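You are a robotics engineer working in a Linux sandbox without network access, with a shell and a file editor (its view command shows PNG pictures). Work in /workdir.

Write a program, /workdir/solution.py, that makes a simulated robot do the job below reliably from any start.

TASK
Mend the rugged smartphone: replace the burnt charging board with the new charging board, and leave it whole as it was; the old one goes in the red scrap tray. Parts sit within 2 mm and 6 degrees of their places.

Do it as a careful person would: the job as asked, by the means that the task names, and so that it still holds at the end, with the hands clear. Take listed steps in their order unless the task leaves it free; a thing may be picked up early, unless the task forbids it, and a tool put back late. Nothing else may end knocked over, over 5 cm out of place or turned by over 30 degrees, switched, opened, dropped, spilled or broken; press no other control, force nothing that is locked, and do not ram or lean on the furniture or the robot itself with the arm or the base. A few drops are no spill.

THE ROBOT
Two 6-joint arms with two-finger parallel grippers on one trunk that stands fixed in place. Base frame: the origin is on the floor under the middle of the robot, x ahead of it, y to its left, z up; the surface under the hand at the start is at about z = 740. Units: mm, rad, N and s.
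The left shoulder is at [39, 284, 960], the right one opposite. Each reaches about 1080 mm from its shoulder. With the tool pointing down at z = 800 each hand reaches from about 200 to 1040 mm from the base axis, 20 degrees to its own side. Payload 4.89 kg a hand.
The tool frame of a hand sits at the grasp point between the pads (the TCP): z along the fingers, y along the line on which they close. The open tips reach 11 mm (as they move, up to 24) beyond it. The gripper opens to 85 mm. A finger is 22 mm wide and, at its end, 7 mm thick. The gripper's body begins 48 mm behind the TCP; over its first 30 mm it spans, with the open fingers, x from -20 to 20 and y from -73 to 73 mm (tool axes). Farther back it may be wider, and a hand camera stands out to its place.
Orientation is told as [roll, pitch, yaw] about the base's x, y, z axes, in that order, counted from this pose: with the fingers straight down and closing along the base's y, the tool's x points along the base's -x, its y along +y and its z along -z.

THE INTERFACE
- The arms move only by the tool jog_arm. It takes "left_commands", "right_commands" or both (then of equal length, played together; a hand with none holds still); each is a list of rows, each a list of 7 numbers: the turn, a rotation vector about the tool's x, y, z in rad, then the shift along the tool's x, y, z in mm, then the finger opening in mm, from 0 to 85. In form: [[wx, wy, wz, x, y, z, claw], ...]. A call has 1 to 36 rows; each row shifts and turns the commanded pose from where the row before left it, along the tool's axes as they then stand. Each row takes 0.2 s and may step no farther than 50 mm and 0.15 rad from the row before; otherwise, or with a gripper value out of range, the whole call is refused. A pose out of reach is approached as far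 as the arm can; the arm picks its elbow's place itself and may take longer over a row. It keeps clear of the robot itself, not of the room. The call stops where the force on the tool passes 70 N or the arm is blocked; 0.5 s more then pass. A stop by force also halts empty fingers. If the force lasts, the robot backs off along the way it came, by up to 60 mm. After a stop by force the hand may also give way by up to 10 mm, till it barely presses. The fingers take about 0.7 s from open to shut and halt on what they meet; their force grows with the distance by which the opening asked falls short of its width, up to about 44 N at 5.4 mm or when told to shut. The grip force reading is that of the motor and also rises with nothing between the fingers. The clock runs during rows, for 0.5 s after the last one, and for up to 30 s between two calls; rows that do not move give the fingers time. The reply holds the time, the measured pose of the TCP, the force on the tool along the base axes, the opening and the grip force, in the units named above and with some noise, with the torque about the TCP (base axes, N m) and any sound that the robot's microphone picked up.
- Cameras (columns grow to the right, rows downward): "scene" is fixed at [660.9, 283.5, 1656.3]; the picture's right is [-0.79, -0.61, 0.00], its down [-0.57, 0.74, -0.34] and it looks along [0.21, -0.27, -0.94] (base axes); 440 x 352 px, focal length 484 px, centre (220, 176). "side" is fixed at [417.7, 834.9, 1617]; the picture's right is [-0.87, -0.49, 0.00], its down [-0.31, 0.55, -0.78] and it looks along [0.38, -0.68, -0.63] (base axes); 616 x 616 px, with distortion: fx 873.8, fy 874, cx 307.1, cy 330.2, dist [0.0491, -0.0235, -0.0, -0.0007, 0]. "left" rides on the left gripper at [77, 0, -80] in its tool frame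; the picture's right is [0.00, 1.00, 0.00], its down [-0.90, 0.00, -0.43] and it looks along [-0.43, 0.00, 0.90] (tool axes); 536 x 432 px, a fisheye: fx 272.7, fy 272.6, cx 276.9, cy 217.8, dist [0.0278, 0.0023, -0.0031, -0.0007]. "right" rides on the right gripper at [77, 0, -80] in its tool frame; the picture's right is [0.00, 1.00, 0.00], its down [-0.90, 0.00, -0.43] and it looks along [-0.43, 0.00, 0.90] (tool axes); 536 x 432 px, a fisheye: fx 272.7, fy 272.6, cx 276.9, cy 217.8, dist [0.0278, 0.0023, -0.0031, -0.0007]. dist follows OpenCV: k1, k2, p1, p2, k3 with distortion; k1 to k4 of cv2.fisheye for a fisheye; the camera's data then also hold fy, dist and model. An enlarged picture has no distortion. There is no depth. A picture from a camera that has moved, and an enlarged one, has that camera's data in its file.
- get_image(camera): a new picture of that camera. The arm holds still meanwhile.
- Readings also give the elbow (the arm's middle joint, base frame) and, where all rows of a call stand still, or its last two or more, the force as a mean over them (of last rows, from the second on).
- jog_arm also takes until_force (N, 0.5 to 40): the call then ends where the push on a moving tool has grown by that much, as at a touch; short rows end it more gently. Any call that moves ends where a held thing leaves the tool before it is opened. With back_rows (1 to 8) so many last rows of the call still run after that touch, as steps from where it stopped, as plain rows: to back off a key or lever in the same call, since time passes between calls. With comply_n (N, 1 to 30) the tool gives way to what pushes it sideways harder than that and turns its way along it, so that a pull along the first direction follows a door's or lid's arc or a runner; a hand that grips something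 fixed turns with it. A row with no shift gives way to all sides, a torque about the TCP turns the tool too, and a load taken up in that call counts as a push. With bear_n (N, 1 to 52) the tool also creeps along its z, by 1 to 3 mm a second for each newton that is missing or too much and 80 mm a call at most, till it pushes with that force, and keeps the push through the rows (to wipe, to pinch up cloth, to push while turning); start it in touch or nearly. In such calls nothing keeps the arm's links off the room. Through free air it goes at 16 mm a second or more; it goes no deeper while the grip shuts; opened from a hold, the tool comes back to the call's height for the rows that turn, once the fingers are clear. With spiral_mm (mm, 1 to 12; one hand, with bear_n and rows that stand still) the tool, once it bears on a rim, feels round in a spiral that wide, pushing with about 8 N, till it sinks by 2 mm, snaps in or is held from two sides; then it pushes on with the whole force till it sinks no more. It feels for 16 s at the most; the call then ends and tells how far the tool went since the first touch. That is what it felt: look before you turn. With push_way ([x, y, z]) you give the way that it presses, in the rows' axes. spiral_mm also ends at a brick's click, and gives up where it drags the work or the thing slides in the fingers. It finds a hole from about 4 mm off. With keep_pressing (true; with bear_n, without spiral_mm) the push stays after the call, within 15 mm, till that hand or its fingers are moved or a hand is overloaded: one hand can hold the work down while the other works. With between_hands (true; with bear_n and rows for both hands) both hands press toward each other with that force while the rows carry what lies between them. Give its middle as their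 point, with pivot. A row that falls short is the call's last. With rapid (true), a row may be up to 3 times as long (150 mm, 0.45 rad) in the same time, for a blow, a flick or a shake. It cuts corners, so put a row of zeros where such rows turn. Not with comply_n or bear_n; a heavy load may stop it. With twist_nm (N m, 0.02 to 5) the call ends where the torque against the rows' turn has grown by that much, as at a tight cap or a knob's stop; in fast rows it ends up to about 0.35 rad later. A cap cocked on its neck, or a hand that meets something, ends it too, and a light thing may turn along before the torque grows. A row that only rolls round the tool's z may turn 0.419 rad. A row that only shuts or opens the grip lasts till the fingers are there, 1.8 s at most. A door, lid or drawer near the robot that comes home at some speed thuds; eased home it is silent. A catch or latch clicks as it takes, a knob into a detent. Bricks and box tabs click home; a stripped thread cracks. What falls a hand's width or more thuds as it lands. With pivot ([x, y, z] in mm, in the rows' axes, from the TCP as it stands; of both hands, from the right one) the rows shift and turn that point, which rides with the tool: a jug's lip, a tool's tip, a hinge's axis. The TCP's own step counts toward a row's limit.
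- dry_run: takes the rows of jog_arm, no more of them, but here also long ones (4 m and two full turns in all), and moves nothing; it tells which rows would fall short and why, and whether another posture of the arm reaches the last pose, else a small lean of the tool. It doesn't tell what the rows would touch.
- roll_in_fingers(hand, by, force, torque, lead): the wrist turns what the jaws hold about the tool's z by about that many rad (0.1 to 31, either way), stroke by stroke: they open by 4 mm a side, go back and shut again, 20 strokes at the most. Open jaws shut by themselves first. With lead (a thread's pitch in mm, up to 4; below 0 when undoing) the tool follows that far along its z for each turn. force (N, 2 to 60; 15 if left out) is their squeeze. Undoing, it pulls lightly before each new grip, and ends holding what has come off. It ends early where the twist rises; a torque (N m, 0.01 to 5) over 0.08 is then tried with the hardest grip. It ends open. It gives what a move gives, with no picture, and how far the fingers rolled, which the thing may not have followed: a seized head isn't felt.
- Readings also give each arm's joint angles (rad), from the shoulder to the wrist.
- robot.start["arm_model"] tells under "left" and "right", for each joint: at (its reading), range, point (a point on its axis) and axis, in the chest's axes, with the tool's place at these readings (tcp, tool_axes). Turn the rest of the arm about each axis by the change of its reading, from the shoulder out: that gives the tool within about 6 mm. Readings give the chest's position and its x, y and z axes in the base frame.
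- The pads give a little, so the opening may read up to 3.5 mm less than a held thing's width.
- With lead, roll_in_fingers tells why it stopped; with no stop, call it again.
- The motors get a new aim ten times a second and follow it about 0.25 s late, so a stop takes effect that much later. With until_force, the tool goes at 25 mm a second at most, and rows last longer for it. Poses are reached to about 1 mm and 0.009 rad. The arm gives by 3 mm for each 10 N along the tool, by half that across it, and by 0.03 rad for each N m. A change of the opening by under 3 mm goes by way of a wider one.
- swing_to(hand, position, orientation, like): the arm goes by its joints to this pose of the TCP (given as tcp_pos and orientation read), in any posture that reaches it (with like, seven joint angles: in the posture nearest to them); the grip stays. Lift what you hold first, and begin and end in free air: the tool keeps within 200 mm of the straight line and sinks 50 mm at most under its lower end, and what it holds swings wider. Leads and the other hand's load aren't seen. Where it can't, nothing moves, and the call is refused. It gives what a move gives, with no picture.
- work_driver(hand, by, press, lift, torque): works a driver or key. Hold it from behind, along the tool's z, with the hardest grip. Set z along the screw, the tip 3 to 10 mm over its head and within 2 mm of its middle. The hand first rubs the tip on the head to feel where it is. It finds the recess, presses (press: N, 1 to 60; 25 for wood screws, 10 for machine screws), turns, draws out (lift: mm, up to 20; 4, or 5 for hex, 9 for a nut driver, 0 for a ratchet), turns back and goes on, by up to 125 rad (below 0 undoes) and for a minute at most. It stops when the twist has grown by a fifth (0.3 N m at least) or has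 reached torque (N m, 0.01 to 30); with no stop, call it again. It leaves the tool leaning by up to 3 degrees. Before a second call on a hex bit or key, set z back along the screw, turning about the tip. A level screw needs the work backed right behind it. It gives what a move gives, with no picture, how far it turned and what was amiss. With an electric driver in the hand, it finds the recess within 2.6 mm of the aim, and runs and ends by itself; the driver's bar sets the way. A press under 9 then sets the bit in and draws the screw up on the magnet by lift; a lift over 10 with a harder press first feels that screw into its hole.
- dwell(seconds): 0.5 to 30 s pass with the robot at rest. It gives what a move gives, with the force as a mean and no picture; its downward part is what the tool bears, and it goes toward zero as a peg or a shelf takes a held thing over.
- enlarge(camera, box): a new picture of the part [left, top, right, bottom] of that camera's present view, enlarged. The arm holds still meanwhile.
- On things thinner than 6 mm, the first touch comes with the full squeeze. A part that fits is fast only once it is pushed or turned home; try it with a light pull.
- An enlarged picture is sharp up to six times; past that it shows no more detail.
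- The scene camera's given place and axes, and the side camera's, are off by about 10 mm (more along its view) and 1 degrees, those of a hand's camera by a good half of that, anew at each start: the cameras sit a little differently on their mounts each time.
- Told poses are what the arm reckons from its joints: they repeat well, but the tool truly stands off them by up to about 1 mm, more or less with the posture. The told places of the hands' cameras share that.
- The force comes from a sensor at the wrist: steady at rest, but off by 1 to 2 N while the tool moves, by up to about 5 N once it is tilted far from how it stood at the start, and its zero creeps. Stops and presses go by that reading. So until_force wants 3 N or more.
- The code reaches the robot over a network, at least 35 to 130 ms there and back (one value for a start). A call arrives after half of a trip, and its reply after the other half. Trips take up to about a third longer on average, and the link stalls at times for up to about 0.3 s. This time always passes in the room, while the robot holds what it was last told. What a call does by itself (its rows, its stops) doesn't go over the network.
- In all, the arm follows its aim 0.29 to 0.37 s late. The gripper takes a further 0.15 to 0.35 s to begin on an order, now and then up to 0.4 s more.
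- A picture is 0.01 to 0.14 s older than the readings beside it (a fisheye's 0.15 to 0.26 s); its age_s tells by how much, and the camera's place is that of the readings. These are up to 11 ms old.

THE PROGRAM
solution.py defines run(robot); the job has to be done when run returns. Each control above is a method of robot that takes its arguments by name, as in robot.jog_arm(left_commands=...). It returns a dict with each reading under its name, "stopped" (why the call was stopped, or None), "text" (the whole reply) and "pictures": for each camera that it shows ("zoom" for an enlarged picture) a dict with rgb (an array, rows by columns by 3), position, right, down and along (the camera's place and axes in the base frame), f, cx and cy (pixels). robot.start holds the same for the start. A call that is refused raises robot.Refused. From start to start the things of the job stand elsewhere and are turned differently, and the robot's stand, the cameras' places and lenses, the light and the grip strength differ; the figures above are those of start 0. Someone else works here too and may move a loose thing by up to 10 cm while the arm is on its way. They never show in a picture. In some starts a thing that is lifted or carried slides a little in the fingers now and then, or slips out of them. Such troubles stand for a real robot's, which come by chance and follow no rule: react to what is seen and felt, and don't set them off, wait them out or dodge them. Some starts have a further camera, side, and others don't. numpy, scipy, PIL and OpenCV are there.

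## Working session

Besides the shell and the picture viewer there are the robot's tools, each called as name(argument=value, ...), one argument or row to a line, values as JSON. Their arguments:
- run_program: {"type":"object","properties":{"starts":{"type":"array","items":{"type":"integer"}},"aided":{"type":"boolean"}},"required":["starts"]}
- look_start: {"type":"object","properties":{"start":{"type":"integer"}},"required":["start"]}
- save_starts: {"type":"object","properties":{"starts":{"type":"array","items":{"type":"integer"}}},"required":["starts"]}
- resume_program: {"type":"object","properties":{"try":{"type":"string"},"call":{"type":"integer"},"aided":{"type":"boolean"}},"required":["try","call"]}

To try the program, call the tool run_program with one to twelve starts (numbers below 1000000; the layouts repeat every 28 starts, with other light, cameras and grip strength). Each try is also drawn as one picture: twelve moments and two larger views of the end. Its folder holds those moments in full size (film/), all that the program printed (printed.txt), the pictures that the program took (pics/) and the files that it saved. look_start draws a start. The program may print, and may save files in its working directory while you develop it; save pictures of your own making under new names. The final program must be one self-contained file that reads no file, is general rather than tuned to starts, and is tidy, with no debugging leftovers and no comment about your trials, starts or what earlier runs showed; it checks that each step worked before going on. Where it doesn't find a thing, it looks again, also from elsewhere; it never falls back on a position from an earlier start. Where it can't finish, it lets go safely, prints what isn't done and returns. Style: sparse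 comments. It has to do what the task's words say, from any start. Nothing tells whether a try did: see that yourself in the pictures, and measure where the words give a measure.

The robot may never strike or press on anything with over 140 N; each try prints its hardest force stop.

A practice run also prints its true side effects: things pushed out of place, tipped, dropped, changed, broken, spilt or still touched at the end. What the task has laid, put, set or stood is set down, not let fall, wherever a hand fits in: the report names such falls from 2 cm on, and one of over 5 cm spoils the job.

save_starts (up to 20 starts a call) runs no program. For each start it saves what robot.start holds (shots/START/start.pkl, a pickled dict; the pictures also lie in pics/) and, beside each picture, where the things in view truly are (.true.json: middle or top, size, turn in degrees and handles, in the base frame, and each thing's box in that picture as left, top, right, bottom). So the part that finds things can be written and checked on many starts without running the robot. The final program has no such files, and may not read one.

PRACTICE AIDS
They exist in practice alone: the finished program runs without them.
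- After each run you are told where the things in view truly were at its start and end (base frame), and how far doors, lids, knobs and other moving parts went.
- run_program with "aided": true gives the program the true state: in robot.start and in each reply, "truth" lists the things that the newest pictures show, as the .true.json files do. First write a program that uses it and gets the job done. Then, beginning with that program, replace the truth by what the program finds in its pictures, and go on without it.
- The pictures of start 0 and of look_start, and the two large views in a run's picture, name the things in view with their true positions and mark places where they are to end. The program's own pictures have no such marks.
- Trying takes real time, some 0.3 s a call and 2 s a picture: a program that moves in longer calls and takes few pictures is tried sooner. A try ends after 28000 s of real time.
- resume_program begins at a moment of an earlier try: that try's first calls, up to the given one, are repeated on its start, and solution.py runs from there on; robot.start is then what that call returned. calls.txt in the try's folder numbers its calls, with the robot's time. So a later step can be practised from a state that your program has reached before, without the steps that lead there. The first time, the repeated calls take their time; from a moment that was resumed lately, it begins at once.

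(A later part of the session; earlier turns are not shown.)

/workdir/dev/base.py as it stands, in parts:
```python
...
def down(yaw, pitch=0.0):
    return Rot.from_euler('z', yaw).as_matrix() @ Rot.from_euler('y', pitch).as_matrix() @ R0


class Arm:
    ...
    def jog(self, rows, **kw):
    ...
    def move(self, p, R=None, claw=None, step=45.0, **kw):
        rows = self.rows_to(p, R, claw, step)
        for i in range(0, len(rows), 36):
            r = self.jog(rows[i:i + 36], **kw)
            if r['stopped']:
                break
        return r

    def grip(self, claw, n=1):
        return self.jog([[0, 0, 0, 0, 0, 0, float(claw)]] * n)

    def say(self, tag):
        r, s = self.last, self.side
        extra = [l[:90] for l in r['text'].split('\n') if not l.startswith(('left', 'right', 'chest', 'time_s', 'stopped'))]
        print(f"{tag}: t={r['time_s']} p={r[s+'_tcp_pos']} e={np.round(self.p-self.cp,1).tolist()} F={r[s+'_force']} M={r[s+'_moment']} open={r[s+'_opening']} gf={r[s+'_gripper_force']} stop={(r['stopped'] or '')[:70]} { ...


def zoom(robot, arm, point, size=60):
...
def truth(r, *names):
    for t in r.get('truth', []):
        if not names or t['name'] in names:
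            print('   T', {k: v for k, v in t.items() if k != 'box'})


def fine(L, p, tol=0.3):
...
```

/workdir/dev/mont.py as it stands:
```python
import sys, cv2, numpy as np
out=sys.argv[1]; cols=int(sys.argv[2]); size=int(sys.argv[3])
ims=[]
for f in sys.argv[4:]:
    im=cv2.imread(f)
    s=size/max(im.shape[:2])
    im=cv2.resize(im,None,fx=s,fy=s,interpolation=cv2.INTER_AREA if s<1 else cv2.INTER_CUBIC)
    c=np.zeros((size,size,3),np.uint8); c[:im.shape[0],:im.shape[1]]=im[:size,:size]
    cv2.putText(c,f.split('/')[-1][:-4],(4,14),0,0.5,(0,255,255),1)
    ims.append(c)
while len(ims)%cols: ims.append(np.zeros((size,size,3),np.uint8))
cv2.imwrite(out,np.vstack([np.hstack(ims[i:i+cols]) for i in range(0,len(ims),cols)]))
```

resume_program(
  try="runs/007_start18",
  call=64,
  aided=true,
)

```text
start 18: the program ran to its end; ended at 144 s after 55 calls; force stops 0; side effects: none; picture: runs/009_start18/film.png
truly, at the start (base frame, mm): charging board middle [604.0, -9.0, 753.0], turned -74.0 degrees; back cover middle [737.0, 100.0, 774.0], turned -90.0 degrees; rugged phone frame middle [737.0, 100.0, 763.0], turned -90.0 degrees; camera module middle [778.0, 112.0, 768.0], turned -90.0 degrees; corner guard middle [797.0, 123.0, 774.0], turned -90.0 degrees; corner guard middle [797.0, 77.0, 774.0], turned -90.0 degrees; corner guard middle [677.0, 123.0, 774.0], turned -90.0 degrees; corner guard middle [677.0, 77.0, 774.0], turned -90.0 degrees; red scrap tray top [862.0, -70.0, 744.0], turned -90.0 degrees; cover rest middle [697.0, 345.0, 745.0], turned -90.0 degrees; spares rest middle [604.0, -9.0, 745.0], turned -74.0 degrees; pin block middle [772.0, -90.0, 745.0], turned -90.0 degrees; yellow lead middle [631.0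, -467.0, 742.0]; scrap tray middle [862.0, -70.0, 752.0], turned -90.0 degrees
truly, at the end (base frame, mm): phone battery middle [731.0, 100.0, 761.0], turned -90.0 degrees; charging board middle [604.0, -9.0, 753.0], turned -74.0 degrees; back cover middle [697.0, 345.0, 756.0], turned -90.0 degrees; rugged phone frame middle [737.0, 100.0, 763.0], turned -90.0 degrees; main board middle [776.0, 100.0, 761.0], turned -90.0 degrees; camera module middle [778.0, 112.0, 768.0], turned -90.0 degrees; loudspeaker middle [683.0, 246.0, 743.0], turned -90.0 degrees; link cable middle [730.0, 201.0, 742.0], turned -90.0 degrees; corner guard middle [772.0, -70.0, 751.0], turned -90.0 degrees; corner guard middle [772.0, -30.0, 751.0], turned -90.0 degrees; corner guard middle [772.0, -150.0, 751.0], turned -90.0 degrees; corner guard middle [772.0, -110.0, 751.0], turned -90.0 degrees; burnt charging board middle [688.0, 101.0, 762.0], turned -90.0 degrees; red scrap tray top [862.0, -70.0, 744.0], turned -90.0 degrees; spares rest middle [604.0, -9.0, 745.0], turned -74.0 degrees; pin block middle [772.0, -90.0, 745.0], turned -90.0 degrees
.7 p=[694.3, 99.6, 788.8] e=[-0.0, 0.8, -0.6] F=[0.0, 0.2, -0.1] M=[-0.03, 0.01, -0.01] open=30.1 gf=0.1 stop= 
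grip: t=117.1 p=[694.3, 99.7, 788.9] e=[-0.0, 0.9, -0.5] F=[0.1, 1.1, -0.1] M=[-0.09, 0.02, -0.01] open=26.0 gf=37.4 stop= 
pull: t=118.0 p=[694.3, 99.7, 788.9] e=[-0.0, 0.9, -2.0] F=[0.4, 0.6, -3.0] M=[-0.11, 0.0, 0.0] open=26.0 gf=38.1 stop= 
pull: t=118.9 p=[694.6, 99.5, 792.1] e=[0.3, 0.7, -0.3] F=[-0.2, 0.4, -0.5] M=[-0.08, -0.02, -0.02] open=26.0 gf=38.0 stop= ['heard: pop']
pull: t=119.8 p=[694.7, 99.5, 793.0] e=[0.4, 0.7, -0.9] F=[0.2, -0.4, -0.5] M=[0.05, 0.03, 0.0] open=26.0 gf=38.2 stop= 
pull: t=120.7 p=[694.6, 99.6, 795.3] e=[0.3, 0.8, -0.1] F=[0.3, -0.7, -0.7] M=[0.09, 0.05, 0.01] open=26.0 gf=38.3 stop= 
   T {'name': 'loudspeaker', 'centre': [683.0, 100.0, 803.0], 'size': [26.0, 12.0, 5.0], 'yaw': -90.0, 'tilt': 0, 'foot_top_z': [800.0, 805.0]}
down: t=126.6 p=[693.6, 245.7, 765.2] e=[-0.4, 0.7, 0.0] F=[0.2, 0.3, 0.4] M=[-0.06, 0.0, 0.02] open=26.0 gf=38.0 stop=stopped in row 9 (left hand): the force on the tool changed by as much 
   T {'name': 'loudspeaker', 'centre': [683.0, 246.0, 743.0], 'size': [26.0, 12.0, 5.0], 'yaw': -90.0, 'tilt': 0, 'foot_top_z': [740.0, 745.0]}
over: t=133.6 p=[693.7, 100.2, 791.8] e=[-0.4, 0.5, -1.3] F=[-0.1, 0.5, -0.2] M=[-0.09, -0.03, -0.02] open=30.1 gf=0.0 stop= 
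touch ribs: t=136.2 p=[693.8, 100.0, 785.7] e=[-0.2, 0.1, 0.0] F=[0.4, 0.1, 0.3] M=[-0.11, 0.0, 0.01] open=30.1 gf=0.4 stop=stopped in row 10 (left hand): the force on the tool changed by as muc 
up: t=137.1 p=[693.9, 99.9, 786.8] e=[-0.1, 0.0, 0.5] F=[0.3, 0.4, -0.7] M=[-0.05, 0.05, 0.01] open=30.1 gf=0.2 stop= 
grip: t=138.6 p=[693.8, 100.3, 788.0] e=[0.0, 0.0, 0.0] F=[0.3, -0.7, 0.8] M=[0.01, 0.02, 0.01] open=0.0 gf=30.0 stop=stopped in row 1 (left hand): the held thing left the tool; the comman ['heard: pop']
pull: t=139.5 p=[694.1, 100.3, 789.8] e=[0.3, 0.0, 0.3] F=[0.2, 0.1, 0.0] M=[-0.05, 0.01, 0.0] open=0.0 gf=30.3 stop= 
pull: t=140.4 p=[694.3, 100.6, 790.8] e=[0.5, 0.3, -0.2] F=[0.4, 0.5, 0.1] M=[-0.11, 0.04, 0.0] open=0.0 gf=30.3 stop= 
pull: t=141.3 p=[694.0, 100.4, 792.8] e=[0.2, 0.1, 0.3] F=[-0.1, 0.7, 0.3] M=[-0.12, -0.03, -0.02] open=0.0 gf=30.5 stop= 
pull: t=142.3 p=[694.2, 100.4, 794.0] e=[0.4, 0.1, 0.0] F=[0.3, 0.6, -0.5] M=[-0.11, 0.04, -0.02] open=0.0 gf=30.2 stop= 
   T {'name': 'burnt charging board', 'centre': [688.0, 101.0, 762.0], 'size': [26.0, 22.0, 5.0], 'yaw': -90.0, 'tilt': 0, 'foot_top_z': [760.0, 765.0]}
```

```bash
cd /workdir; D=$(ls -d runs/* | tail -1); cut -c1-170 $D/printed.txt | head -22;  python3 dev/mont.py pics/m1.png 3 536 $(ls $D/pics/*.png | grep -v 000_ | tail -9); tail -1 $D/calls.txt
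```

```text
over: t=92.0 p=[730.2, 94.7, 795.3] e=[0.0, 0.5, 0.0] F=[0.2, 0.8, -0.2] M=[-0.12, 0.02, -0.02] open=19.5 gf=0.2 stop= 
touch battery: t=94.8 p=[729.7, 95.3, 788.2] e=[-0.4, 0.5, 0.0] F=[-0.3, 0.6, 0.5] M=[-0.11, -0.07, 0.0] open=19.5 gf=0.0 stop=stopped in row 11 (left hand): the force on
up: t=95.7 p=[729.8, 95.4, 789.4] e=[-0.3, 0.6, 0.2] F=[-0.1, 0.4, -0.3] M=[-0.08, 0.0, 0.01] open=19.5 gf=0.0 stop= 
grip: t=97.4 p=[729.8, 94.8, 789.3] e=[-0.3, 0.0, 0.1] F=[0.2, -2.0, 0.3] M=[-0.13, 0.01, 0.01] open=9.9 gf=37.6 stop= 
pull: t=98.4 p=[729.7, 94.9, 789.3] e=[-0.4, 0.1, -1.4] F=[2.5, -2.9, -2.4] M=[-0.17, 0.01, 0.0] open=9.9 gf=38.2 stop= 
pull: t=99.3 p=[729.5, 95.6, 792.6] e=[-0.6, 0.8, 0.4] F=[0.7, -1.0, -0.4] M=[0.0, 0.04, 0.0] open=9.9 gf=37.9 stop= ['heard: pop']
pull: t=100.2 p=[729.4, 95.6, 793.4] e=[-0.7, 0.8, -0.3] F=[0.4, -0.2, -0.4] M=[0.01, 0.06, 0.0] open=9.9 gf=37.8 stop= 
pull: t=101.1 p=[729.5, 95.4, 795.3] e=[-0.6, 0.6, 0.1] F=[0.6, 0.3, -0.8] M=[-0.07, 0.08, -0.02] open=9.9 gf=37.8 stop= 
   T {'name': 'link cable', 'centre': [730.0, 96.0, 803.0], 'size': [10.0, 74.0, 4.0], 'yaw': -90.0, 'tilt': 0, 'foot_top_z': [801.0, 806.0]}
down: t=107.3 p=[730.2, 200.7, 764.7] e=[0.2, 0.7, 0.0] F=[0.0, 0.3, 1.1] M=[-0.05, -0.02, 0.03] open=9.9 gf=37.5 stop=stopped in row 11 (left hand): the force on the too
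   T {'name': 'link cable', 'centre': [730.0, 201.0, 742.0], 'size': [10.0, 74.0, 4.0], 'yaw': -90.0, 'tilt': 0, 'foot_top_z': [740.0, 744.0]}
over: t=112.0 p=[693.9, 100.2, 797.8] e=[-0.1, 0.2, -0.2] F=[0.5, 0.3, 0.1] M=[-0.04, 0.06, 0.0] open=30.1 gf=0.0 stop= 
at: t=115.7 p=[694.3, 99.6, 788.8] e=[-0.0, 0.8, -0.6] F=[0.0, 0.2, -0.1] M=[-0.03, 0.01, -0.01] open=30.1 gf=0.1 stop= 
grip: t=117.1 p=[694.3, 99.7, 788.9] e=[-0.0, 0.9, -0.5] F=[0.1, 1.1, -0.1] M=[-0.09, 0.02, -0.01] open=26.0 gf=37.4 stop= 
pull: t=118.0 p=[694.3, 99.7, 788.9] e=[-0.0, 0.9, -2.0] F=[0.4, 0.6, -3.0] M=[-0.11, 0.0, 0.0] open=26.0 gf=38.1 stop= 
pull: t=118.9 p=[694.6, 99.5, 792.1] e=[0.3, 0.7, -0.3] F=[-0.2, 0.4, -0.5] M=[-0.08, -0.02, -0.02] open=26.0 gf=38.0 stop= ['heard: pop']
pull: t=119.8 p=[694.7, 99.5, 793.0] e=[0.4, 0.7, -0.9] F=[0.2, -0.4, -0.5] M=[0.05, 0.03, 0.0] open=26.0 gf=38.2 stop= 
pull: t=120.7 p=[694.6, 99.6, 795.3] e=[0.3, 0.8, -0.1] F=[0.3, -0.7, -0.7] M=[0.09, 0.05, 0.01] open=26.0 gf=38.3 stop= 
   T {'name': 'loudspeaker', 'centre': [683.0, 100.0, 803.0], 'size': [26.0, 12.0, 5.0], 'yaw': -90.0, 'tilt': 0, 'foot_top_z': [800.0, 805.0]}
down: t=126.6 p=[693.6, 245.7, 765.2] e=[-0.4, 0.7, 0.0] F=[0.2, 0.3, 0.4] M=[-0.06, 0.0, 0.02] open=26.0 gf=38.0 stop=stopped in row 9 (left hand): the force on the tool
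   T {'name': 'loudspeaker', 'centre': [683.0, 246.0, 743.0], 'size': [26.0, 12.0, 5.0], 'yaw': -90.0, 'tilt': 0, 'foot_top_z': [740.0, 745.0]}
over: t=133.6 p=[693.7, 100.2, 791.8] e=[-0.4, 0.5, -1.3] F=[-0.1, 0.5, -0.2] M=[-0.09, -0.03, -0.02] open=30.1 gf=0.0 stop= 
119 144.4 s enlarge
```

View /workdir/pics/m1.png

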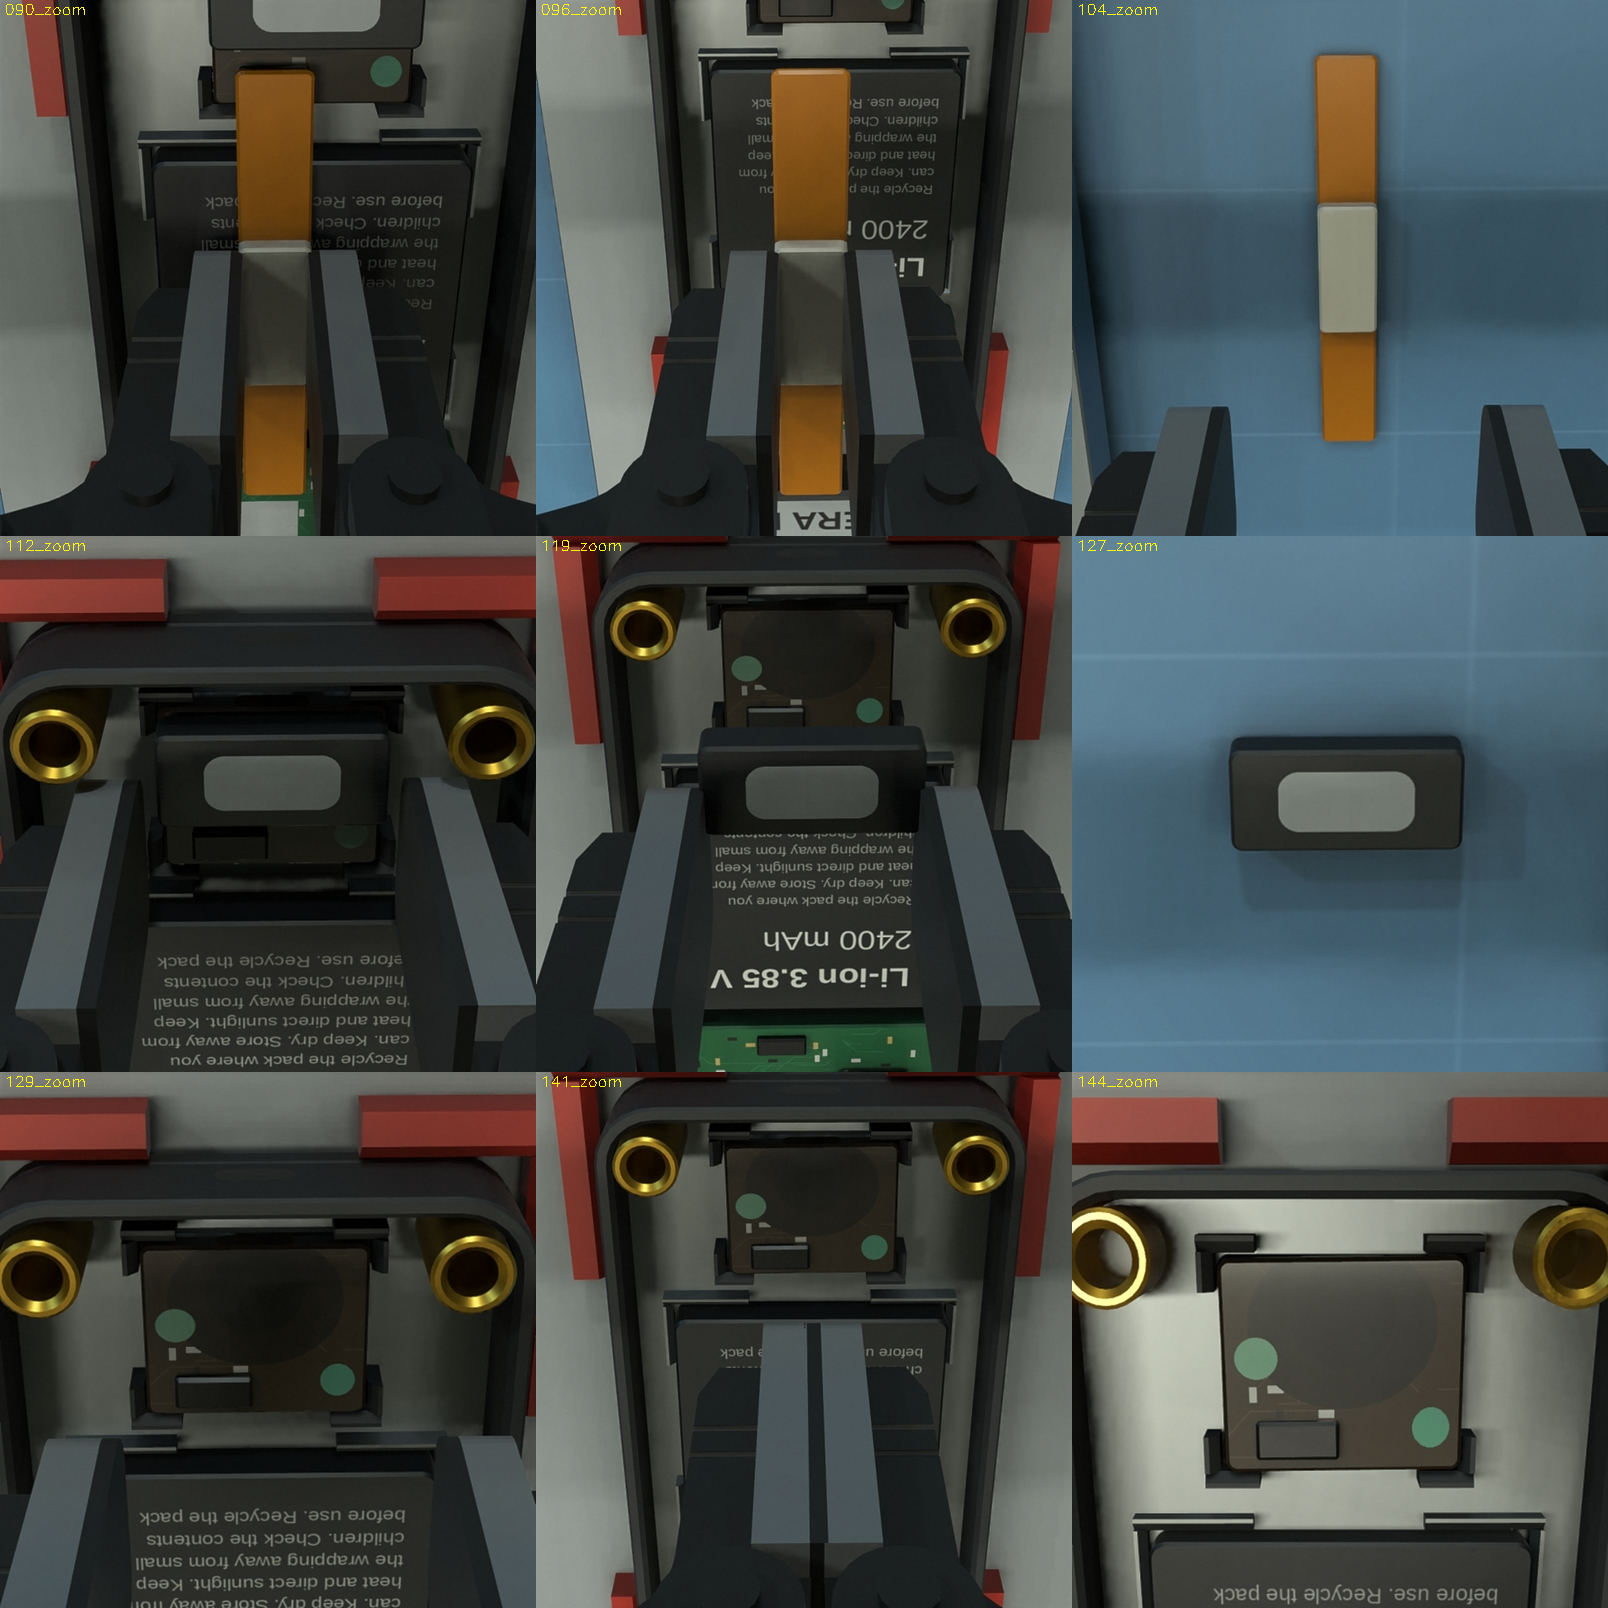

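```bash
cd /workdir; awk '$2>127 && $2<137' runs/009_start18/calls.txt; cat > dev/e1.py <<'E'

def corner_to_tcp(c, R, reach=23.9):
    low = 11 if (R @ [1, 0, 0])[2] < 0 else -11
    return np.array(c, float) - R @ [low, 0, reach]


def run(robot):
    L = Arm(robot, 'left')
    X, Y = 737, 100
    R = down(0, -0.3)
    P = corner_to_tcp([X - 51, Y, 760.5], R)
    L.move(P + [0, 0, 25], R, claw=32)
    fine(L, P + [0, 0, 6]); L.say('over')
    zoom(robot, L, [X - 50, Y, 762], 60)
    L.move(P - [0, 0, 6], step=1, until_force=3); L.say('touch'); print(L.p - P)
    zoom(robot, L, [X - 50, Y, 762], 60)
    L.move(L.cp + [0, 0, 0.8]); L.say('up')
    L.grip(0); L.say('grip'); G = L.p.copy()
    for i in range(4):
        L.move(L.cp + [0, 0, 1.5]); L.say('pull')
    L.move(L.cp + [0, 0, 30])
    r = zoom(robot, L, L.p - [0, 0, 22], 60); truth(r, 'burnt charging board')
    r = zoom(robot, L, [X - 49, Y, 760], 50)
    L.move([X + 10, Y, 820], down(0))
    r = zoom(robot, L, [X - 49, Y, 760], 45)
    L.move([X - 49, Y, 820], down(1.57))
    r = zoom(robot, L, [X - 49, Y, 760], 45)
    L.move(G + [0, 0, 25], R)
    for dx, dy in [(0, 0), (1, 0), (0, 1), (-1.5, 0), (0, -1.8)]:
        fine(L, G + [dx, dy, 6]); L.say(f'over {dx} {dy}')
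        L.move(L.cp - [0, 0, 10], step=1, until_force=3); L.say('touch'); print(L.p - G)
        L.move(L.cp - [0, 0, 8], step=1, until_force=12); L.say('press'); print(L.p - G)
        L.move(L.cp + [0, 0, 10], step=2); L.say('pull')
E
cat dev/base.py dev/e1.py > solution.py
```

```text
102 128.4 s jog_arm
103 130.2 s jog_arm
104 130.2 s enlarge
105 131.7 s jog_arm
106 131.8 s enlarge
107 132.7 s jog_arm
108 133.6 s jog_arm
109 136.2 s jog_arm
```

resume_program(
  try="runs/009_start18",
  call=106,
  aided=true,
)

```text
start 18: the program ran to its end; ended at 200 s after 54 calls; force stops 0; side effects: mend port old is still touched; picture: runs/010_start18/film.png
truly, at the start (base frame, mm): charging board middle [604.0, -9.0, 753.0], turned -74.0 degrees; back cover middle [737.0, 100.0, 774.0], turned -90.0 degrees; rugged phone frame middle [737.0, 100.0, 763.0], turned -90.0 degrees; camera module middle [778.0, 112.0, 768.0], turned -90.0 degrees; corner guard middle [797.0, 123.0, 774.0], turned -90.0 degrees; corner guard middle [797.0, 77.0, 774.0], turned -90.0 degrees; corner guard middle [677.0, 123.0, 774.0], turned -90.0 degrees; corner guard middle [677.0, 77.0, 774.0], turned -90.0 degrees; red scrap tray top [862.0, -70.0, 744.0], turned -90.0 degrees; cover rest middle [697.0, 345.0, 745.0], turned -90.0 degrees; spares rest middle [604.0, -9.0, 745.0], turned -74.0 degrees; pin block middle [772.0, -90.0, 745.0], turned -90.0 degrees; yellow lead middle [631.0, -467.0, 742.0]; scrap tray middle [862.0, -70.0, 752.0], turned -90.0 degrees
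truly, at the end (base frame, mm): phone battery middle [731.0, 100.0, 761.0], turned -90.0 degrees; charging board middle [604.0, -9.0, 753.0], turned -74.0 degrees; back cover middle [697.0, 345.0, 756.0], turned -90.0 degrees; rugged phone frame middle [737.0, 100.0, 763.0], turned -90.0 degrees; main board middle [776.0, 100.0, 761.0], turned -90.0 degrees; camera module middle [778.0, 112.0, 768.0], turned -90.0 degrees; loudspeaker middle [683.0, 246.0, 743.0], turned -90.0 degrees; link cable middle [730.0, 201.0, 742.0], turned -90.0 degrees; corner guard middle [772.0, -70.0, 751.0], turned -90.0 degrees; corner guard middle [772.0, -30.0, 751.0], turned -90.0 degrees; corner guard middle [772.0, -150.0, 751.0], turned -90.0 degrees; corner guard middle [772.0, -110.0, 751.0], turned -90.0 degrees; burnt charging board middle [688.0, 98.0, 774.0], turned -90.0 degrees; red scrap tray top [862.0, -70.0, 744.0], turned -90.0 degrees; spares rest middle [604.0, -9.0, 745.0], turned -74.0 degrees; pin block middle [772.0, -90.0, 745.0], turned -90.0 degrees
=[0.0, -0.2, 0.3] M=[0.02, 0.05, -0.02] open=26.0 gf=38.1 stop=stopped in row 6 (left hand): the force on the tool changed by as much 
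[1.2 0.4 2.4]
press: t=172.0 p=[690.5, 100.5, 788.1] e=[-0.8, 0.3, 0.0] F=[-0.8, -0.2, -0.2] M=[-0.02, 0.03, -0.03] open=26.0 gf=37.9 stop=stopped in row 7 (left hand): the force on the tool changed by as much 
[0.9 0.1 2. ]
pull: t=173.7 p=[691.1, 101.1, 798.2] e=[-0.2, 0.9, 0.1] F=[-0.6, -0.1, -0.9] M=[0.03, -0.11, -0.03] open=26.0 gf=38.0 stop= 
over 0 1: t=174.6 p=[689.7, 101.7, 791.9] e=[0.1, 0.3, -0.2] F=[0.5, 0.3, 0.1] M=[-0.03, 0.08, -0.05] open=26.0 gf=37.3 stop= 
touch: t=176.4 p=[689.8, 101.7, 788.9] e=[0.2, 0.3, 0.0] F=[0.6, -0.8, 0.2] M=[-0.01, 0.03, -0.02] open=26.0 gf=37.9 stop=stopped in row 6 (left hand): the force on the tool changed by as much 
[0.2 1.3 2.8]
press: t=178.7 p=[690.1, 100.7, 788.1] e=[0.5, -0.7, 0.0] F=[1.2, -0.9, 0.5] M=[-0.05, 0.07, -0.03] open=26.0 gf=37.9 stop=stopped in row 8 (left hand): the force on the tool changed by as much 
[0.5 0.3 2. ]
pull: t=180.4 p=[689.3, 102.1, 797.8] e=[-0.3, 0.7, -0.3] F=[0.0, 0.1, -0.8] M=[-0.02, -0.03, -0.06] open=26.0 gf=37.5 stop= 
over -1.5 0: t=184.1 p=[687.8, 99.9, 791.7] e=[0.1, 0.4, -0.3] F=[0.0, 0.3, 0.2] M=[-0.04, 0.01, -0.05] open=26.0 gf=37.9 stop= 
touch: t=186.1 p=[688.6, 99.7, 788.3] e=[0.9, 0.2, 0.0] F=[1.7, -0.2, 0.5] M=[-0.02, 0.06, -0.01] open=26.0 gf=37.4 stop=stopped in row 7 (left hand): the force on the tool changed by as much 
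[-1.  -0.7  2.2]
press: t=188.5 p=[689.1, 99.8, 787.9] e=[1.4, 0.3, 0.0] F=[1.9, 0.1, 0.4] M=[-0.02, 0.04, -0.02] open=26.0 gf=38.1 stop=stopped in row 8 (left hand): the force on the tool changed by as much 
[-0.5 -0.6  1.8]
pull: t=190.2 p=[687.6, 99.7, 797.5] e=[-0.1, 0.2, -0.4] F=[0.0, -0.1, -1.0] M=[0.03, -0.05, -0.03] open=26.0 gf=37.7 stop= 
over 0 -1.8: t=193.9 p=[689.9, 98.7, 792.0] e=[0.7, 0.6, -0.4] F=[0.1, -0.2, -1.0] M=[0.03, -0.03, -0.03] open=26.0 gf=38.2 stop= 
touch: t=195.7 p=[689.7, 98.8, 788.3] e=[0.5, 0.7, 0.0] F=[0.0, 0.3, 0.5] M=[0.0, 0.01, -0.03] open=26.0 gf=37.9 stop=stopped in row 6 (left hand): the force on the tool changed by as much 
[ 0.1 -1.6  2.2]
press: t=197.8 p=[689.7, 99.2, 787.8] e=[0.5, 1.1, 0.0] F=[0.4, 1.0, 1.0] M=[-0.04, -0.02, -0.04] open=26.0 gf=38.4 stop=stopped in row 8 (left hand): the force on the tool changed by as much 
[ 0.1 -1.2  1.7]
pull: t=199.6 p=[689.8, 98.2, 797.4] e=[0.6, 0.1, -0.4] F=[0.5, -0.1, -0.9] M=[0.01, 0.03, -0.04] open=26.0 gf=37.6 stop=
```

```bash
cd /workdir; D=$(ls -d runs/* | tail -1); cut -c1-170 $D/printed.txt | head -12;  python3 dev/mont.py pics/m1.png 3 536 $(ls $D/pics/*.png | grep -v 000_ | tail -6); tail -1 $D/calls.txt
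```

```text
over: t=137.6 p=[690.3, 100.1, 792.1] e=[0.6, 0.1, 0.2] F=[0.0, -0.5, -0.5] M=[0.07, -0.02, -0.01] open=31.9 gf=0.1 stop= 
touch: t=140.4 p=[690.3, 99.9, 784.6] e=[0.8, -0.1, -0.0] F=[0.2, -0.5, 0.5] M=[-0.1, 0.0, -0.06] open=31.6 gf=0.2 stop=stopped in row 11 (left hand): the force on the to
[ 0.85423156 -0.1        -1.98326436]
up: t=141.4 p=[689.6, 100.6, 785.6] e=[0.1, 0.6, 0.2] F=[0.1, -1.7, 0.6] M=[-0.1, 0.02, -0.05] open=31.6 gf=0.1 stop= 
grip: t=142.9 p=[689.6, 100.4, 786.1] e=[0.1, 0.4, 0.7] F=[0.0, -0.4, 1.2] M=[-0.18, 0.02, -0.06] open=26.0 gf=37.1 stop= 
pull: t=143.8 p=[689.8, 100.3, 786.1] e=[0.3, 0.3, -0.8] F=[0.5, 0.3, -2.3] M=[-0.15, 0.01, -0.07] open=26.0 gf=38.0 stop= 
pull: t=144.7 p=[689.7, 100.3, 788.4] e=[0.2, 0.3, -0.0] F=[0.4, -0.7, -0.9] M=[0.07, 0.01, 0.0] open=26.0 gf=37.6 stop= 
pull: t=145.7 p=[689.4, 100.2, 790.0] e=[-0.1, 0.2, 0.1] F=[0.4, -0.1, -0.4] M=[0.01, 0.04, -0.01] open=26.0 gf=38.4 stop= 
pull: t=146.6 p=[689.5, 100.3, 791.4] e=[-0.0, 0.3, -0.0] F=[0.1, 0.3, -0.8] M=[-0.04, -0.02, -0.04] open=26.0 gf=37.7 stop= 
   T {'name': 'burnt charging board', 'centre': [688.0, 101.0, 798.0], 'size': [26.0, 22.0, 5.0], 'yaw': -90.0, 'tilt': 0, 'foot_top_z': [796.0, 801.0]}
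over 0 0: t=158.9 p=[689.6, 100.0, 792.3] e=[-0.4, -0.3, -0.1] F=[0.2, 0.0, -0.5] M=[0.01, 0.04, -0.01] open=26.0 gf=37.4 stop= 
touch: t=161.1 p=[690.2, 100.3, 787.7] e=[0.2, -0.0, 0.0] F=[0.6, -0.4, 0.3] M=[-0.01, 0.1, -0.03] open=26.0 gf=37.3 stop=stopped in row 8 (left hand): the force on the t
160 199.6 s jog_arm
```

View /workdir/pics/m1.png

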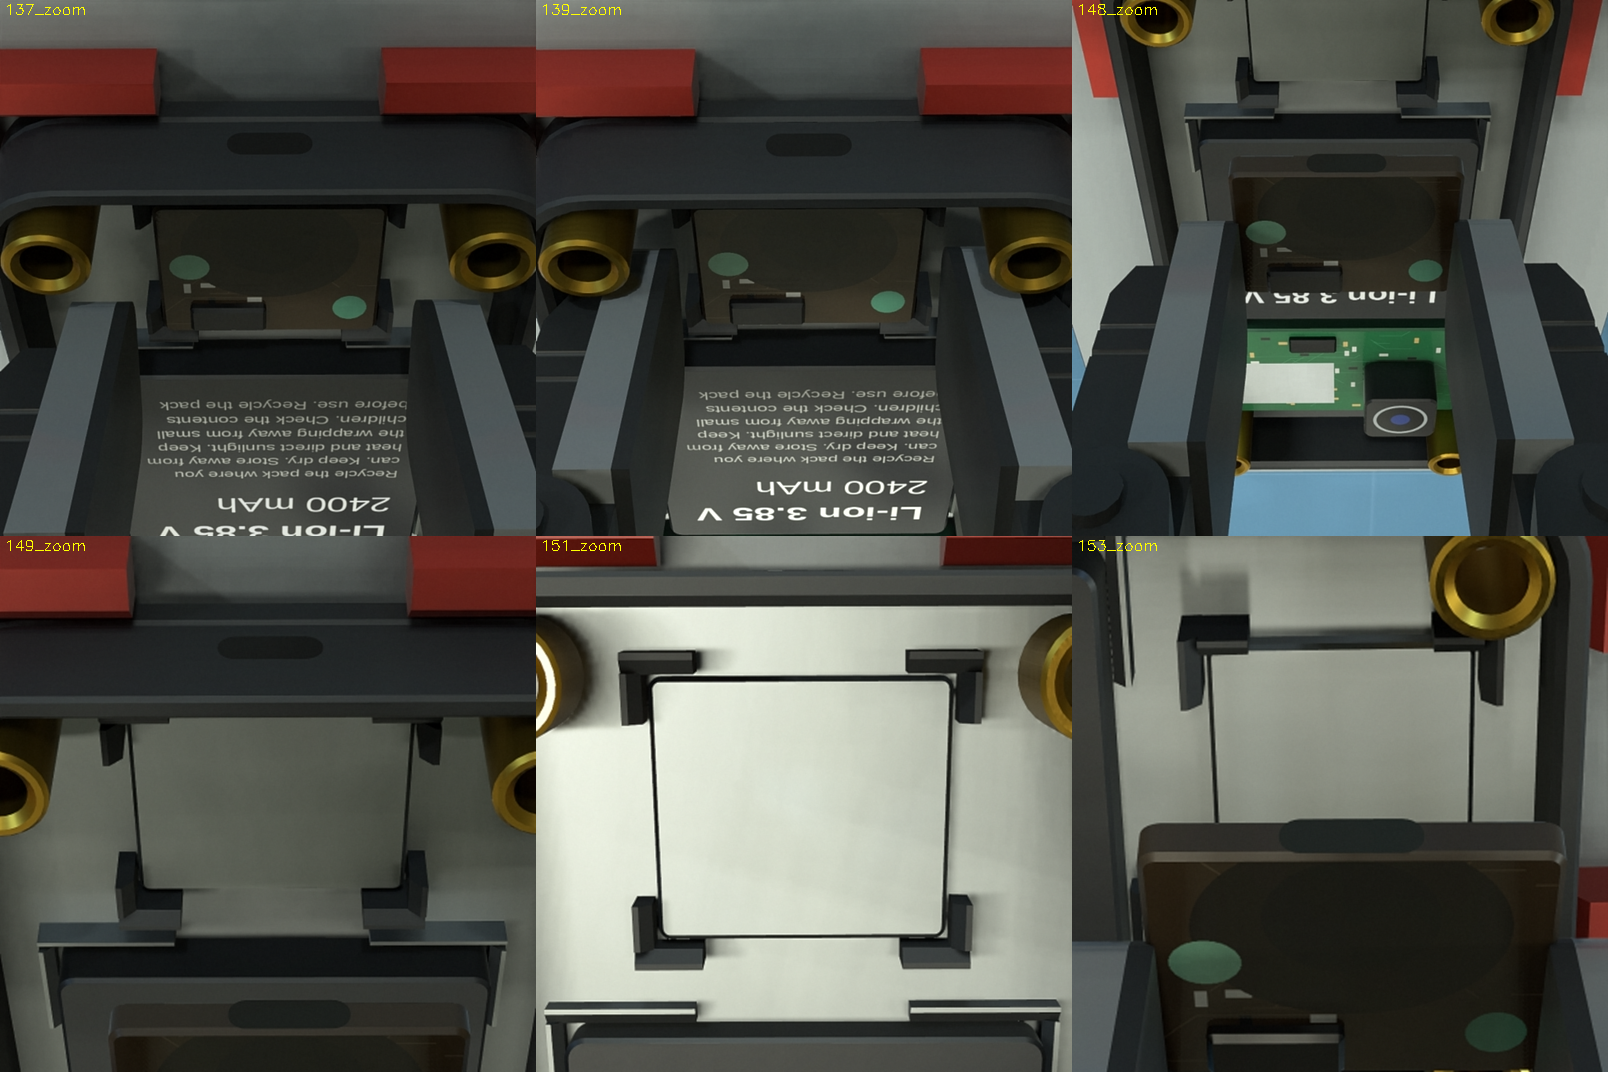

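```bash
cd /workdir; D=$(ls -d runs/* | tail -1); grep -n heard $D/printed.txt | cut -c1-20,140-260; awk '$2>155 && $2<168' $D/calls.txt; sed -n 12,17p $D/printed.txt | cut -c1-150; cat > dev/e1.py <<'E'

def run(robot):
    L = Arm(robot, 'left')
    X, Y = 737, 100
    L.say('start')
    G = np.array([689.6, 100.4, 786.1])
    fine(L, G + [0, -0.3, 4]); L.say('over')
    r = zoom(robot, L, [X - 50, Y, 762], 50); truth(r, 'burnt charging board')
    for i in range(9):
        L.move(L.cp - [0, 0, 1]); L.say('step')
    r = zoom(robot, L, [X - 50, Y, 762], 50); truth(r, 'burnt charging board')
    for i in range(9):
        L.move(L.cp + [0, 0, 1]); L.say('step')
E
cat dev/base.py dev/e1.py > solution.py
```

```text
128 155.3 s jog_arm
129 156.2 s jog_arm
130 157.1 s jog_arm
131 158.0 s jog_arm
132 158.9 s jog_arm
133 161.1 s jog_arm
134 162.9 s jog_arm
135 164.6 s jog_arm
136 165.6 s jog_arm
137 166.5 s jog_arm
138 167.4 s jog_arm
touch: t=161.1 p=[690.2, 100.3, 787.7] e=[0.2, -0.0, 0.0] F=[0.6, -0.4, 0.3] M=[-0.01, 0.1, -0.03] open=26.0 gf=37.3 stop=stopped in row 8 (left hand)
[ 0.6 -0.1  1.6]
press: t=162.9 p=[689.7, 100.0, 786.1] e=[-0.3, -0.3, 0.0] F=[0.2, -0.1, 1.3] M=[0.01, 0.09, -0.03] open=26.0 gf=37.9 stop=stopped in row 6 (left hand
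[ 0.1 -0.4  0. ]
pull: t=164.6 p=[690.1, 101.0, 795.8] e=[0.1, 0.7, -0.3] F=[0.1, 0.2, -0.8] M=[-0.02, 0.0, -0.06] open=26.0 gf=37.6 stop= 
over 1 0: t=168.3 p=[691.2, 101.0, 792.6] e=[-0.1, 0.8, 0.1] F=[-0.3, 0.0, 0.3] M=[0.0, -0.03, -0.02] open=26.0 gf=38.7 stop= 
```

```bash
cd /workdir; cat > dev/e1.py <<'E'

def run(robot):
    L = Arm(robot, 'left')
    X, Y = 737, 100
    G = np.array([689.6, 100.2, 786.1])
    for dx, dy in [(0, 0), (1.2, 0), (0, 1.3)]:
        fine(L, G + [dx, dy, 4]); print(dx, dy)
        for i in range(7):
            L.move(L.cp - [0, 0, 1.5]); L.say('s')
        r = zoom(robot, L, [X - 50, Y, 762], 50); truth(r, 'burnt charging board')
        L.move(L.cp + [0, 0, 11], step=2); L.say('up')
E
cat dev/base.py dev/e1.py > solution.py
sed -i 's/ e={np.round(self.p-self.cp,1).tolist()}/ e={np.round(self.p-self.cp,1).tolist()}/; s/ M={r\[s+._moment.\]}//' dev/base.py; cat dev/base.py dev/e1.py > solution.py
```

```text
(no output)
```

resume_program(
  try="runs/010_start18",
  call=132,
  aided=true,
)

```text
start 18: the program ran to its end; ended at 194 s after 37 calls; force stops 0; side effects: mend port old is still touched; picture: runs/011_start18/film.png
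truly, at the start (base frame, mm): charging board middle [604.0, -9.0, 753.0], turned -74.0 degrees; back cover middle [737.0, 100.0, 774.0], turned -90.0 degrees; rugged phone frame middle [737.0, 100.0, 763.0], turned -90.0 degrees; camera module middle [778.0, 112.0, 768.0], turned -90.0 degrees; corner guard middle [797.0, 123.0, 774.0], turned -90.0 degrees; corner guard middle [797.0, 77.0, 774.0], turned -90.0 degrees; corner guard middle [677.0, 123.0, 774.0], turned -90.0 degrees; corner guard middle [677.0, 77.0, 774.0], turned -90.0 degrees; red scrap tray top [862.0, -70.0, 744.0], turned -90.0 degrees; cover rest middle [697.0, 345.0, 745.0], turned -90.0 degrees; spares rest middle [604.0, -9.0, 745.0], turned -74.0 degrees; pin block middle [772.0, -90.0, 745.0], turned -90.0 degrees; yellow lead middle [631.0, -467.0, 742.0]; scrap tray middle [862.0, -70.0, 752.0], turned -90.0 degrees
truly, at the end (base frame, mm): phone battery middle [731.0, 100.0, 761.0], turned -90.0 degrees; charging board middle [604.0, -9.0, 753.0], turned -74.0 degrees; back cover middle [697.0, 345.0, 756.0], turned -90.0 degrees; rugged phone frame middle [737.0, 100.0, 763.0], turned -90.0 degrees; main board middle [776.0, 100.0, 761.0], turned -90.0 degrees; camera module middle [778.0, 112.0, 768.0], turned -90.0 degrees; loudspeaker middle [683.0, 246.0, 743.0], turned -90.0 degrees; link cable middle [730.0, 201.0, 742.0], turned -90.0 degrees; corner guard middle [772.0, -70.0, 751.0], turned -90.0 degrees; corner guard middle [772.0, -30.0, 751.0], turned -90.0 degrees; corner guard middle [772.0, -150.0, 751.0], turned -90.0 degrees; corner guard middle [772.0, -110.0, 751.0], turned -90.0 degrees; burnt charging board middle [688.0, 102.0, 768.0], turned -90.0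 degrees; red scrap tray top [862.0, -70.0, 744.0], turned -90.0 degrees; spares rest middle [604.0, -9.0, 745.0], turned -74.0 degrees; pin block middle [772.0, -90.0, 745.0], turned -90.0 degrees
6.0] e=[0.8, 0.3, 1.9] F=[-0.4, 0.5, 4.3] open=26.0 gf=37.4 stop= 
s: t=165.3 p=[689.6, 100.1, 785.9] e=[0.8, 0.3, 3.3] F=[-1.1, 0.9, 6.8] open=26.0 gf=37.9 stop= 
s: t=166.3 p=[689.5, 100.1, 785.9] e=[0.7, 0.3, 4.8] F=[-2.3, 1.6, 10.9] open=26.0 gf=38.2 stop= 
s: t=167.2 p=[689.5, 100.1, 785.9] e=[0.7, 0.3, 6.3] F=[-3.0, 1.7, 12.9] open=26.0 gf=37.5 stop= 
   T {'name': 'burnt charging board', 'centre': [688.0, 100.0, 762.0], 'size': [26.0, 22.0, 5.0], 'yaw': -90.0, 'tilt': 0, 'foot_top_z': [760.0, 765.0]}
up: t=169.2 p=[689.1, 100.2, 790.9] e=[0.3, 0.4, 0.3] F=[0.2, -0.6, -0.7] open=26.0 gf=38.3 stop= 
1.2 0
s: t=173.7 p=[691.2, 101.2, 789.1] e=[0.4, 0.9, 0.5] F=[-0.1, 0.1, -0.6] open=26.0 gf=37.0 stop= 
s: t=174.7 p=[691.1, 101.2, 788.6] e=[0.3, 0.9, 1.5] F=[0.0, 0.4, 1.5] open=26.0 gf=38.0 stop= 
s: t=175.6 p=[691.0, 101.2, 788.6] e=[0.2, 0.9, 3.0] F=[-0.3, 0.6, 4.2] open=26.0 gf=37.7 stop= 
s: t=176.5 p=[690.9, 101.2, 788.6] e=[0.1, 0.9, 4.5] F=[-1.8, 0.8, 7.8] open=26.0 gf=37.8 stop= 
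s: t=177.4 p=[690.8, 101.1, 788.5] e=[-0.0, 0.8, 5.9] F=[-2.2, 0.8, 10.1] open=26.0 gf=38.0 stop= 
s: t=178.3 p=[690.7, 101.0, 788.4] e=[-0.1, 0.7, 7.3] F=[-2.5, 1.1, 12.2] open=26.0 gf=38.5 stop= 
s: t=179.2 p=[690.6, 100.9, 788.3] e=[-0.2, 0.6, 8.7] F=[-3.2, 1.3, 16.1] open=26.0 gf=38.0 stop= 
   T {'name': 'burnt charging board', 'centre': [689.0, 101.0, 765.0], 'size': [26.0, 22.0, 5.0], 'yaw': -90.0, 'tilt': 0, 'foot_top_z': [762.0, 767.0]}
up: t=181.2 p=[690.5, 100.6, 791.3] e=[-0.3, 0.3, 0.7] F=[0.2, -0.2, -0.7] open=26.0 gf=37.4 stop= 
0 1.3
s: t=186.0 p=[690.5, 101.7, 789.0] e=[0.5, 0.3, 1.2] F=[0.9, 0.0, 0.8] open=26.0 gf=38.2 stop= 
s: t=186.9 p=[690.5, 101.6, 788.9] e=[0.5, 0.2, 2.6] F=[0.9, -0.3, 2.9] open=26.0 gf=37.7 stop= 
s: t=187.8 p=[690.4, 101.5, 788.8] e=[0.4, 0.1, 4.0] F=[1.2, -2.3, 6.4] open=26.0 gf=38.0 stop= 
s: t=188.8 p=[690.3, 101.4, 788.6] e=[0.3, 0.0, 5.3] F=[0.8, -2.2, 8.5] open=26.0 gf=37.9 stop= 
s: t=189.7 p=[690.2, 101.1, 788.5] e=[0.2, -0.3, 6.7] F=[0.4, -1.6, 9.9] open=26.0 gf=38.1 stop= 
s: t=190.6 p=[690.2, 100.6, 788.0] e=[0.2, -0.8, 7.7] F=[-0.1, -2.0, 13.0] open=26.0 gf=38.1 stop= 
s: t=191.5 p=[690.2, 100.4, 787.6] e=[0.2, -1.0, 8.8] F=[-3.4, -2.2, 16.2] open=26.0 gf=37.8 stop= 
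   T {'name': 'burnt charging board', 'centre': [689.0, 100.0, 764.0], 'size': [26.0, 22.0, 5.0], 'yaw': -90.0, 'tilt': 0, 'foot_top_z': [762.0, 766.0]}
up: t=193.7 p=[689.8, 101.9, 791.1] e=[-0.2, 0.5, 1.3] F=[0.5, -0.1, -0.7] open=26.0 gf=37.9 stop=
```

```bash
cd /workdir; cat > dev/e1.py <<'E'

def corner_to_tcp(c, R, reach=23.9):
    low = 11 if (R @ [1, 0, 0])[2] < 0 else -11
    return np.array(c, float) - R @ [low, 0, reach]


def press(L, name, n=8):
    L.move(L.cp - [0, 0, 12], step=1.5, until_force=3); L.say(name + ' touch')
    for i in range(n):
        L.move(L.cp - [0, 0, 1.5])
        if i == n - 1 or 'heard' in L.last['text']:
            L.say(f' s{i}')
    L.move(L.p); L.say(' relax')
    L.move(L.cp + [0, 0, 1.2]); L.say(' tug')
    L.move(L.cp - [0, 0, 1.2])


def run(robot):
    L = Arm(robot, 'left')
    X, Y = 737, 100
    L.move(L.cp + [0, 0, 30])
    L.move([850, -70, 822], down(0, -0.3))
    L.move([850, -70, 775])
    L.move([850, -70, 755], step=1.5, until_force=3); L.say('tray')
    L.grip(34)
    L.move(L.cp + [0, 0, 60])
    yaw = math.radians(16)
    R = down(yaw, -0.3)
    P = corner_to_tcp(np.array([604, -9, 751.3]) - 3 * np.array([math.cos(yaw), math.sin(yaw), 0]), R)
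    L.move(P + [0, 0, 50], R, claw=36)
    fine(L, P + [0, 0, 6]); L.say('over')
    L.move(P - [0, 0, 6], step=1, until_force=3); L.say('touch'); print(L.p - P)
    L.move(L.cp + [0, 0, 0.8]); L.say('up')
    L.grip(0); L.say('grip')
    L.move(L.cp + [0, 0, 40])
    r = zoom(robot, L, L.p - [0, 0, 22], 60); truth(r, 'charging board')
    R = down(0, -0.3)
    P = corner_to_tcp([X - 52, Y, 760], R)
    L.move(P + [0, 0, 30], R)
    fine(L, P + [0, 0, 6]); L.say('over')
    r = zoom(robot, L, [X - 50, Y, 765], 60); truth(r, 'charging board')
    L.move(L.cp - [0, 0, 12], step=1.5, until_force=3); L.say('touch')
    L.jog([[0] * 7] * 2, bear_n=12, spiral_mm=3, push_way=[float(v) for v in R.T @ [0, 0, -1]]); L.say('spiral'); print(L.last['text'][:400])
    press(L, 'board', 10)
    L.grip(31)
    L.move(L.cp + [0, 0, 30])
    r = zoom(robot, L, [X - 50, Y, 765], 60); truth(r, 'charging board')
    L.move([693.6, 245.7, 820], down(0), claw=34)
    fine(L, [693.6, 245.7, 765.6]); L.grip(0); L.say('grip')
    L.move(L.cp + [0, 0, 50])
    L.move([694.3, 99.7, 815])
    fine(L, [694.3, 99.7, 795])
    press(L, 'speaker', 10)
    L.grip(30); L.move(L.cp + [0, 0, 30])
    r = zoom(robot, L, [X - 50, Y, 765], 60); truth(r, 'loudspeaker')
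    L.move([730.2, 200.7, 820], claw=20)
    fine(L, [730.2, 200.7, 765.3]); L.grip(0); L.say('grip')
    L.move(L.cp + [0, 0, 50])
    L.move([730, 95, 815])
    fine(L, [730, 95, 795])
    press(L, 'cable', 10)
    L.grip(20); L.move(L.cp + [0, 0, 30])
    r = zoom(robot, L, [X - 30, Y, 765], 80); truth(r, 'link cable')
    L.move([697.3, 344.8, 820], claw=50)
    fine(L, [697.3, 344.8, 777.9]); L.grip(0); L.say('grip')
    L.move(L.cp + [0, 0, 40])
    L.move([737.2, 99.7, 815])
    fine(L, [737.2, 99.7, 802])
    press(L, 'cover', 10)
    L.grip(50); L.move(L.cp + [0, 0, 30])
    r = zoom(robot, L, [X - 30, Y, 765], 80); truth(r, 'back cover')
    L.move([772.8, -30, 820], claw=26)
    fine(L, [772.3, -30, 775.5]); L.grip(0); L.say('grip')
    L.move(L.cp + [0, 0, 45])
    L.move([677, 123, 820])
    fine(L, [677, 123, 807])
    press(L, 'guard', 10)
    L.grip(26); L.move(L.cp + [0, 0, 30])
    r = zoom(robot, L, [X - 50, Y, 765], 80); truth(r, 'corner guard')
E
cat dev/base.py dev/e1.py > solution.py
```

```text
(no output)
```

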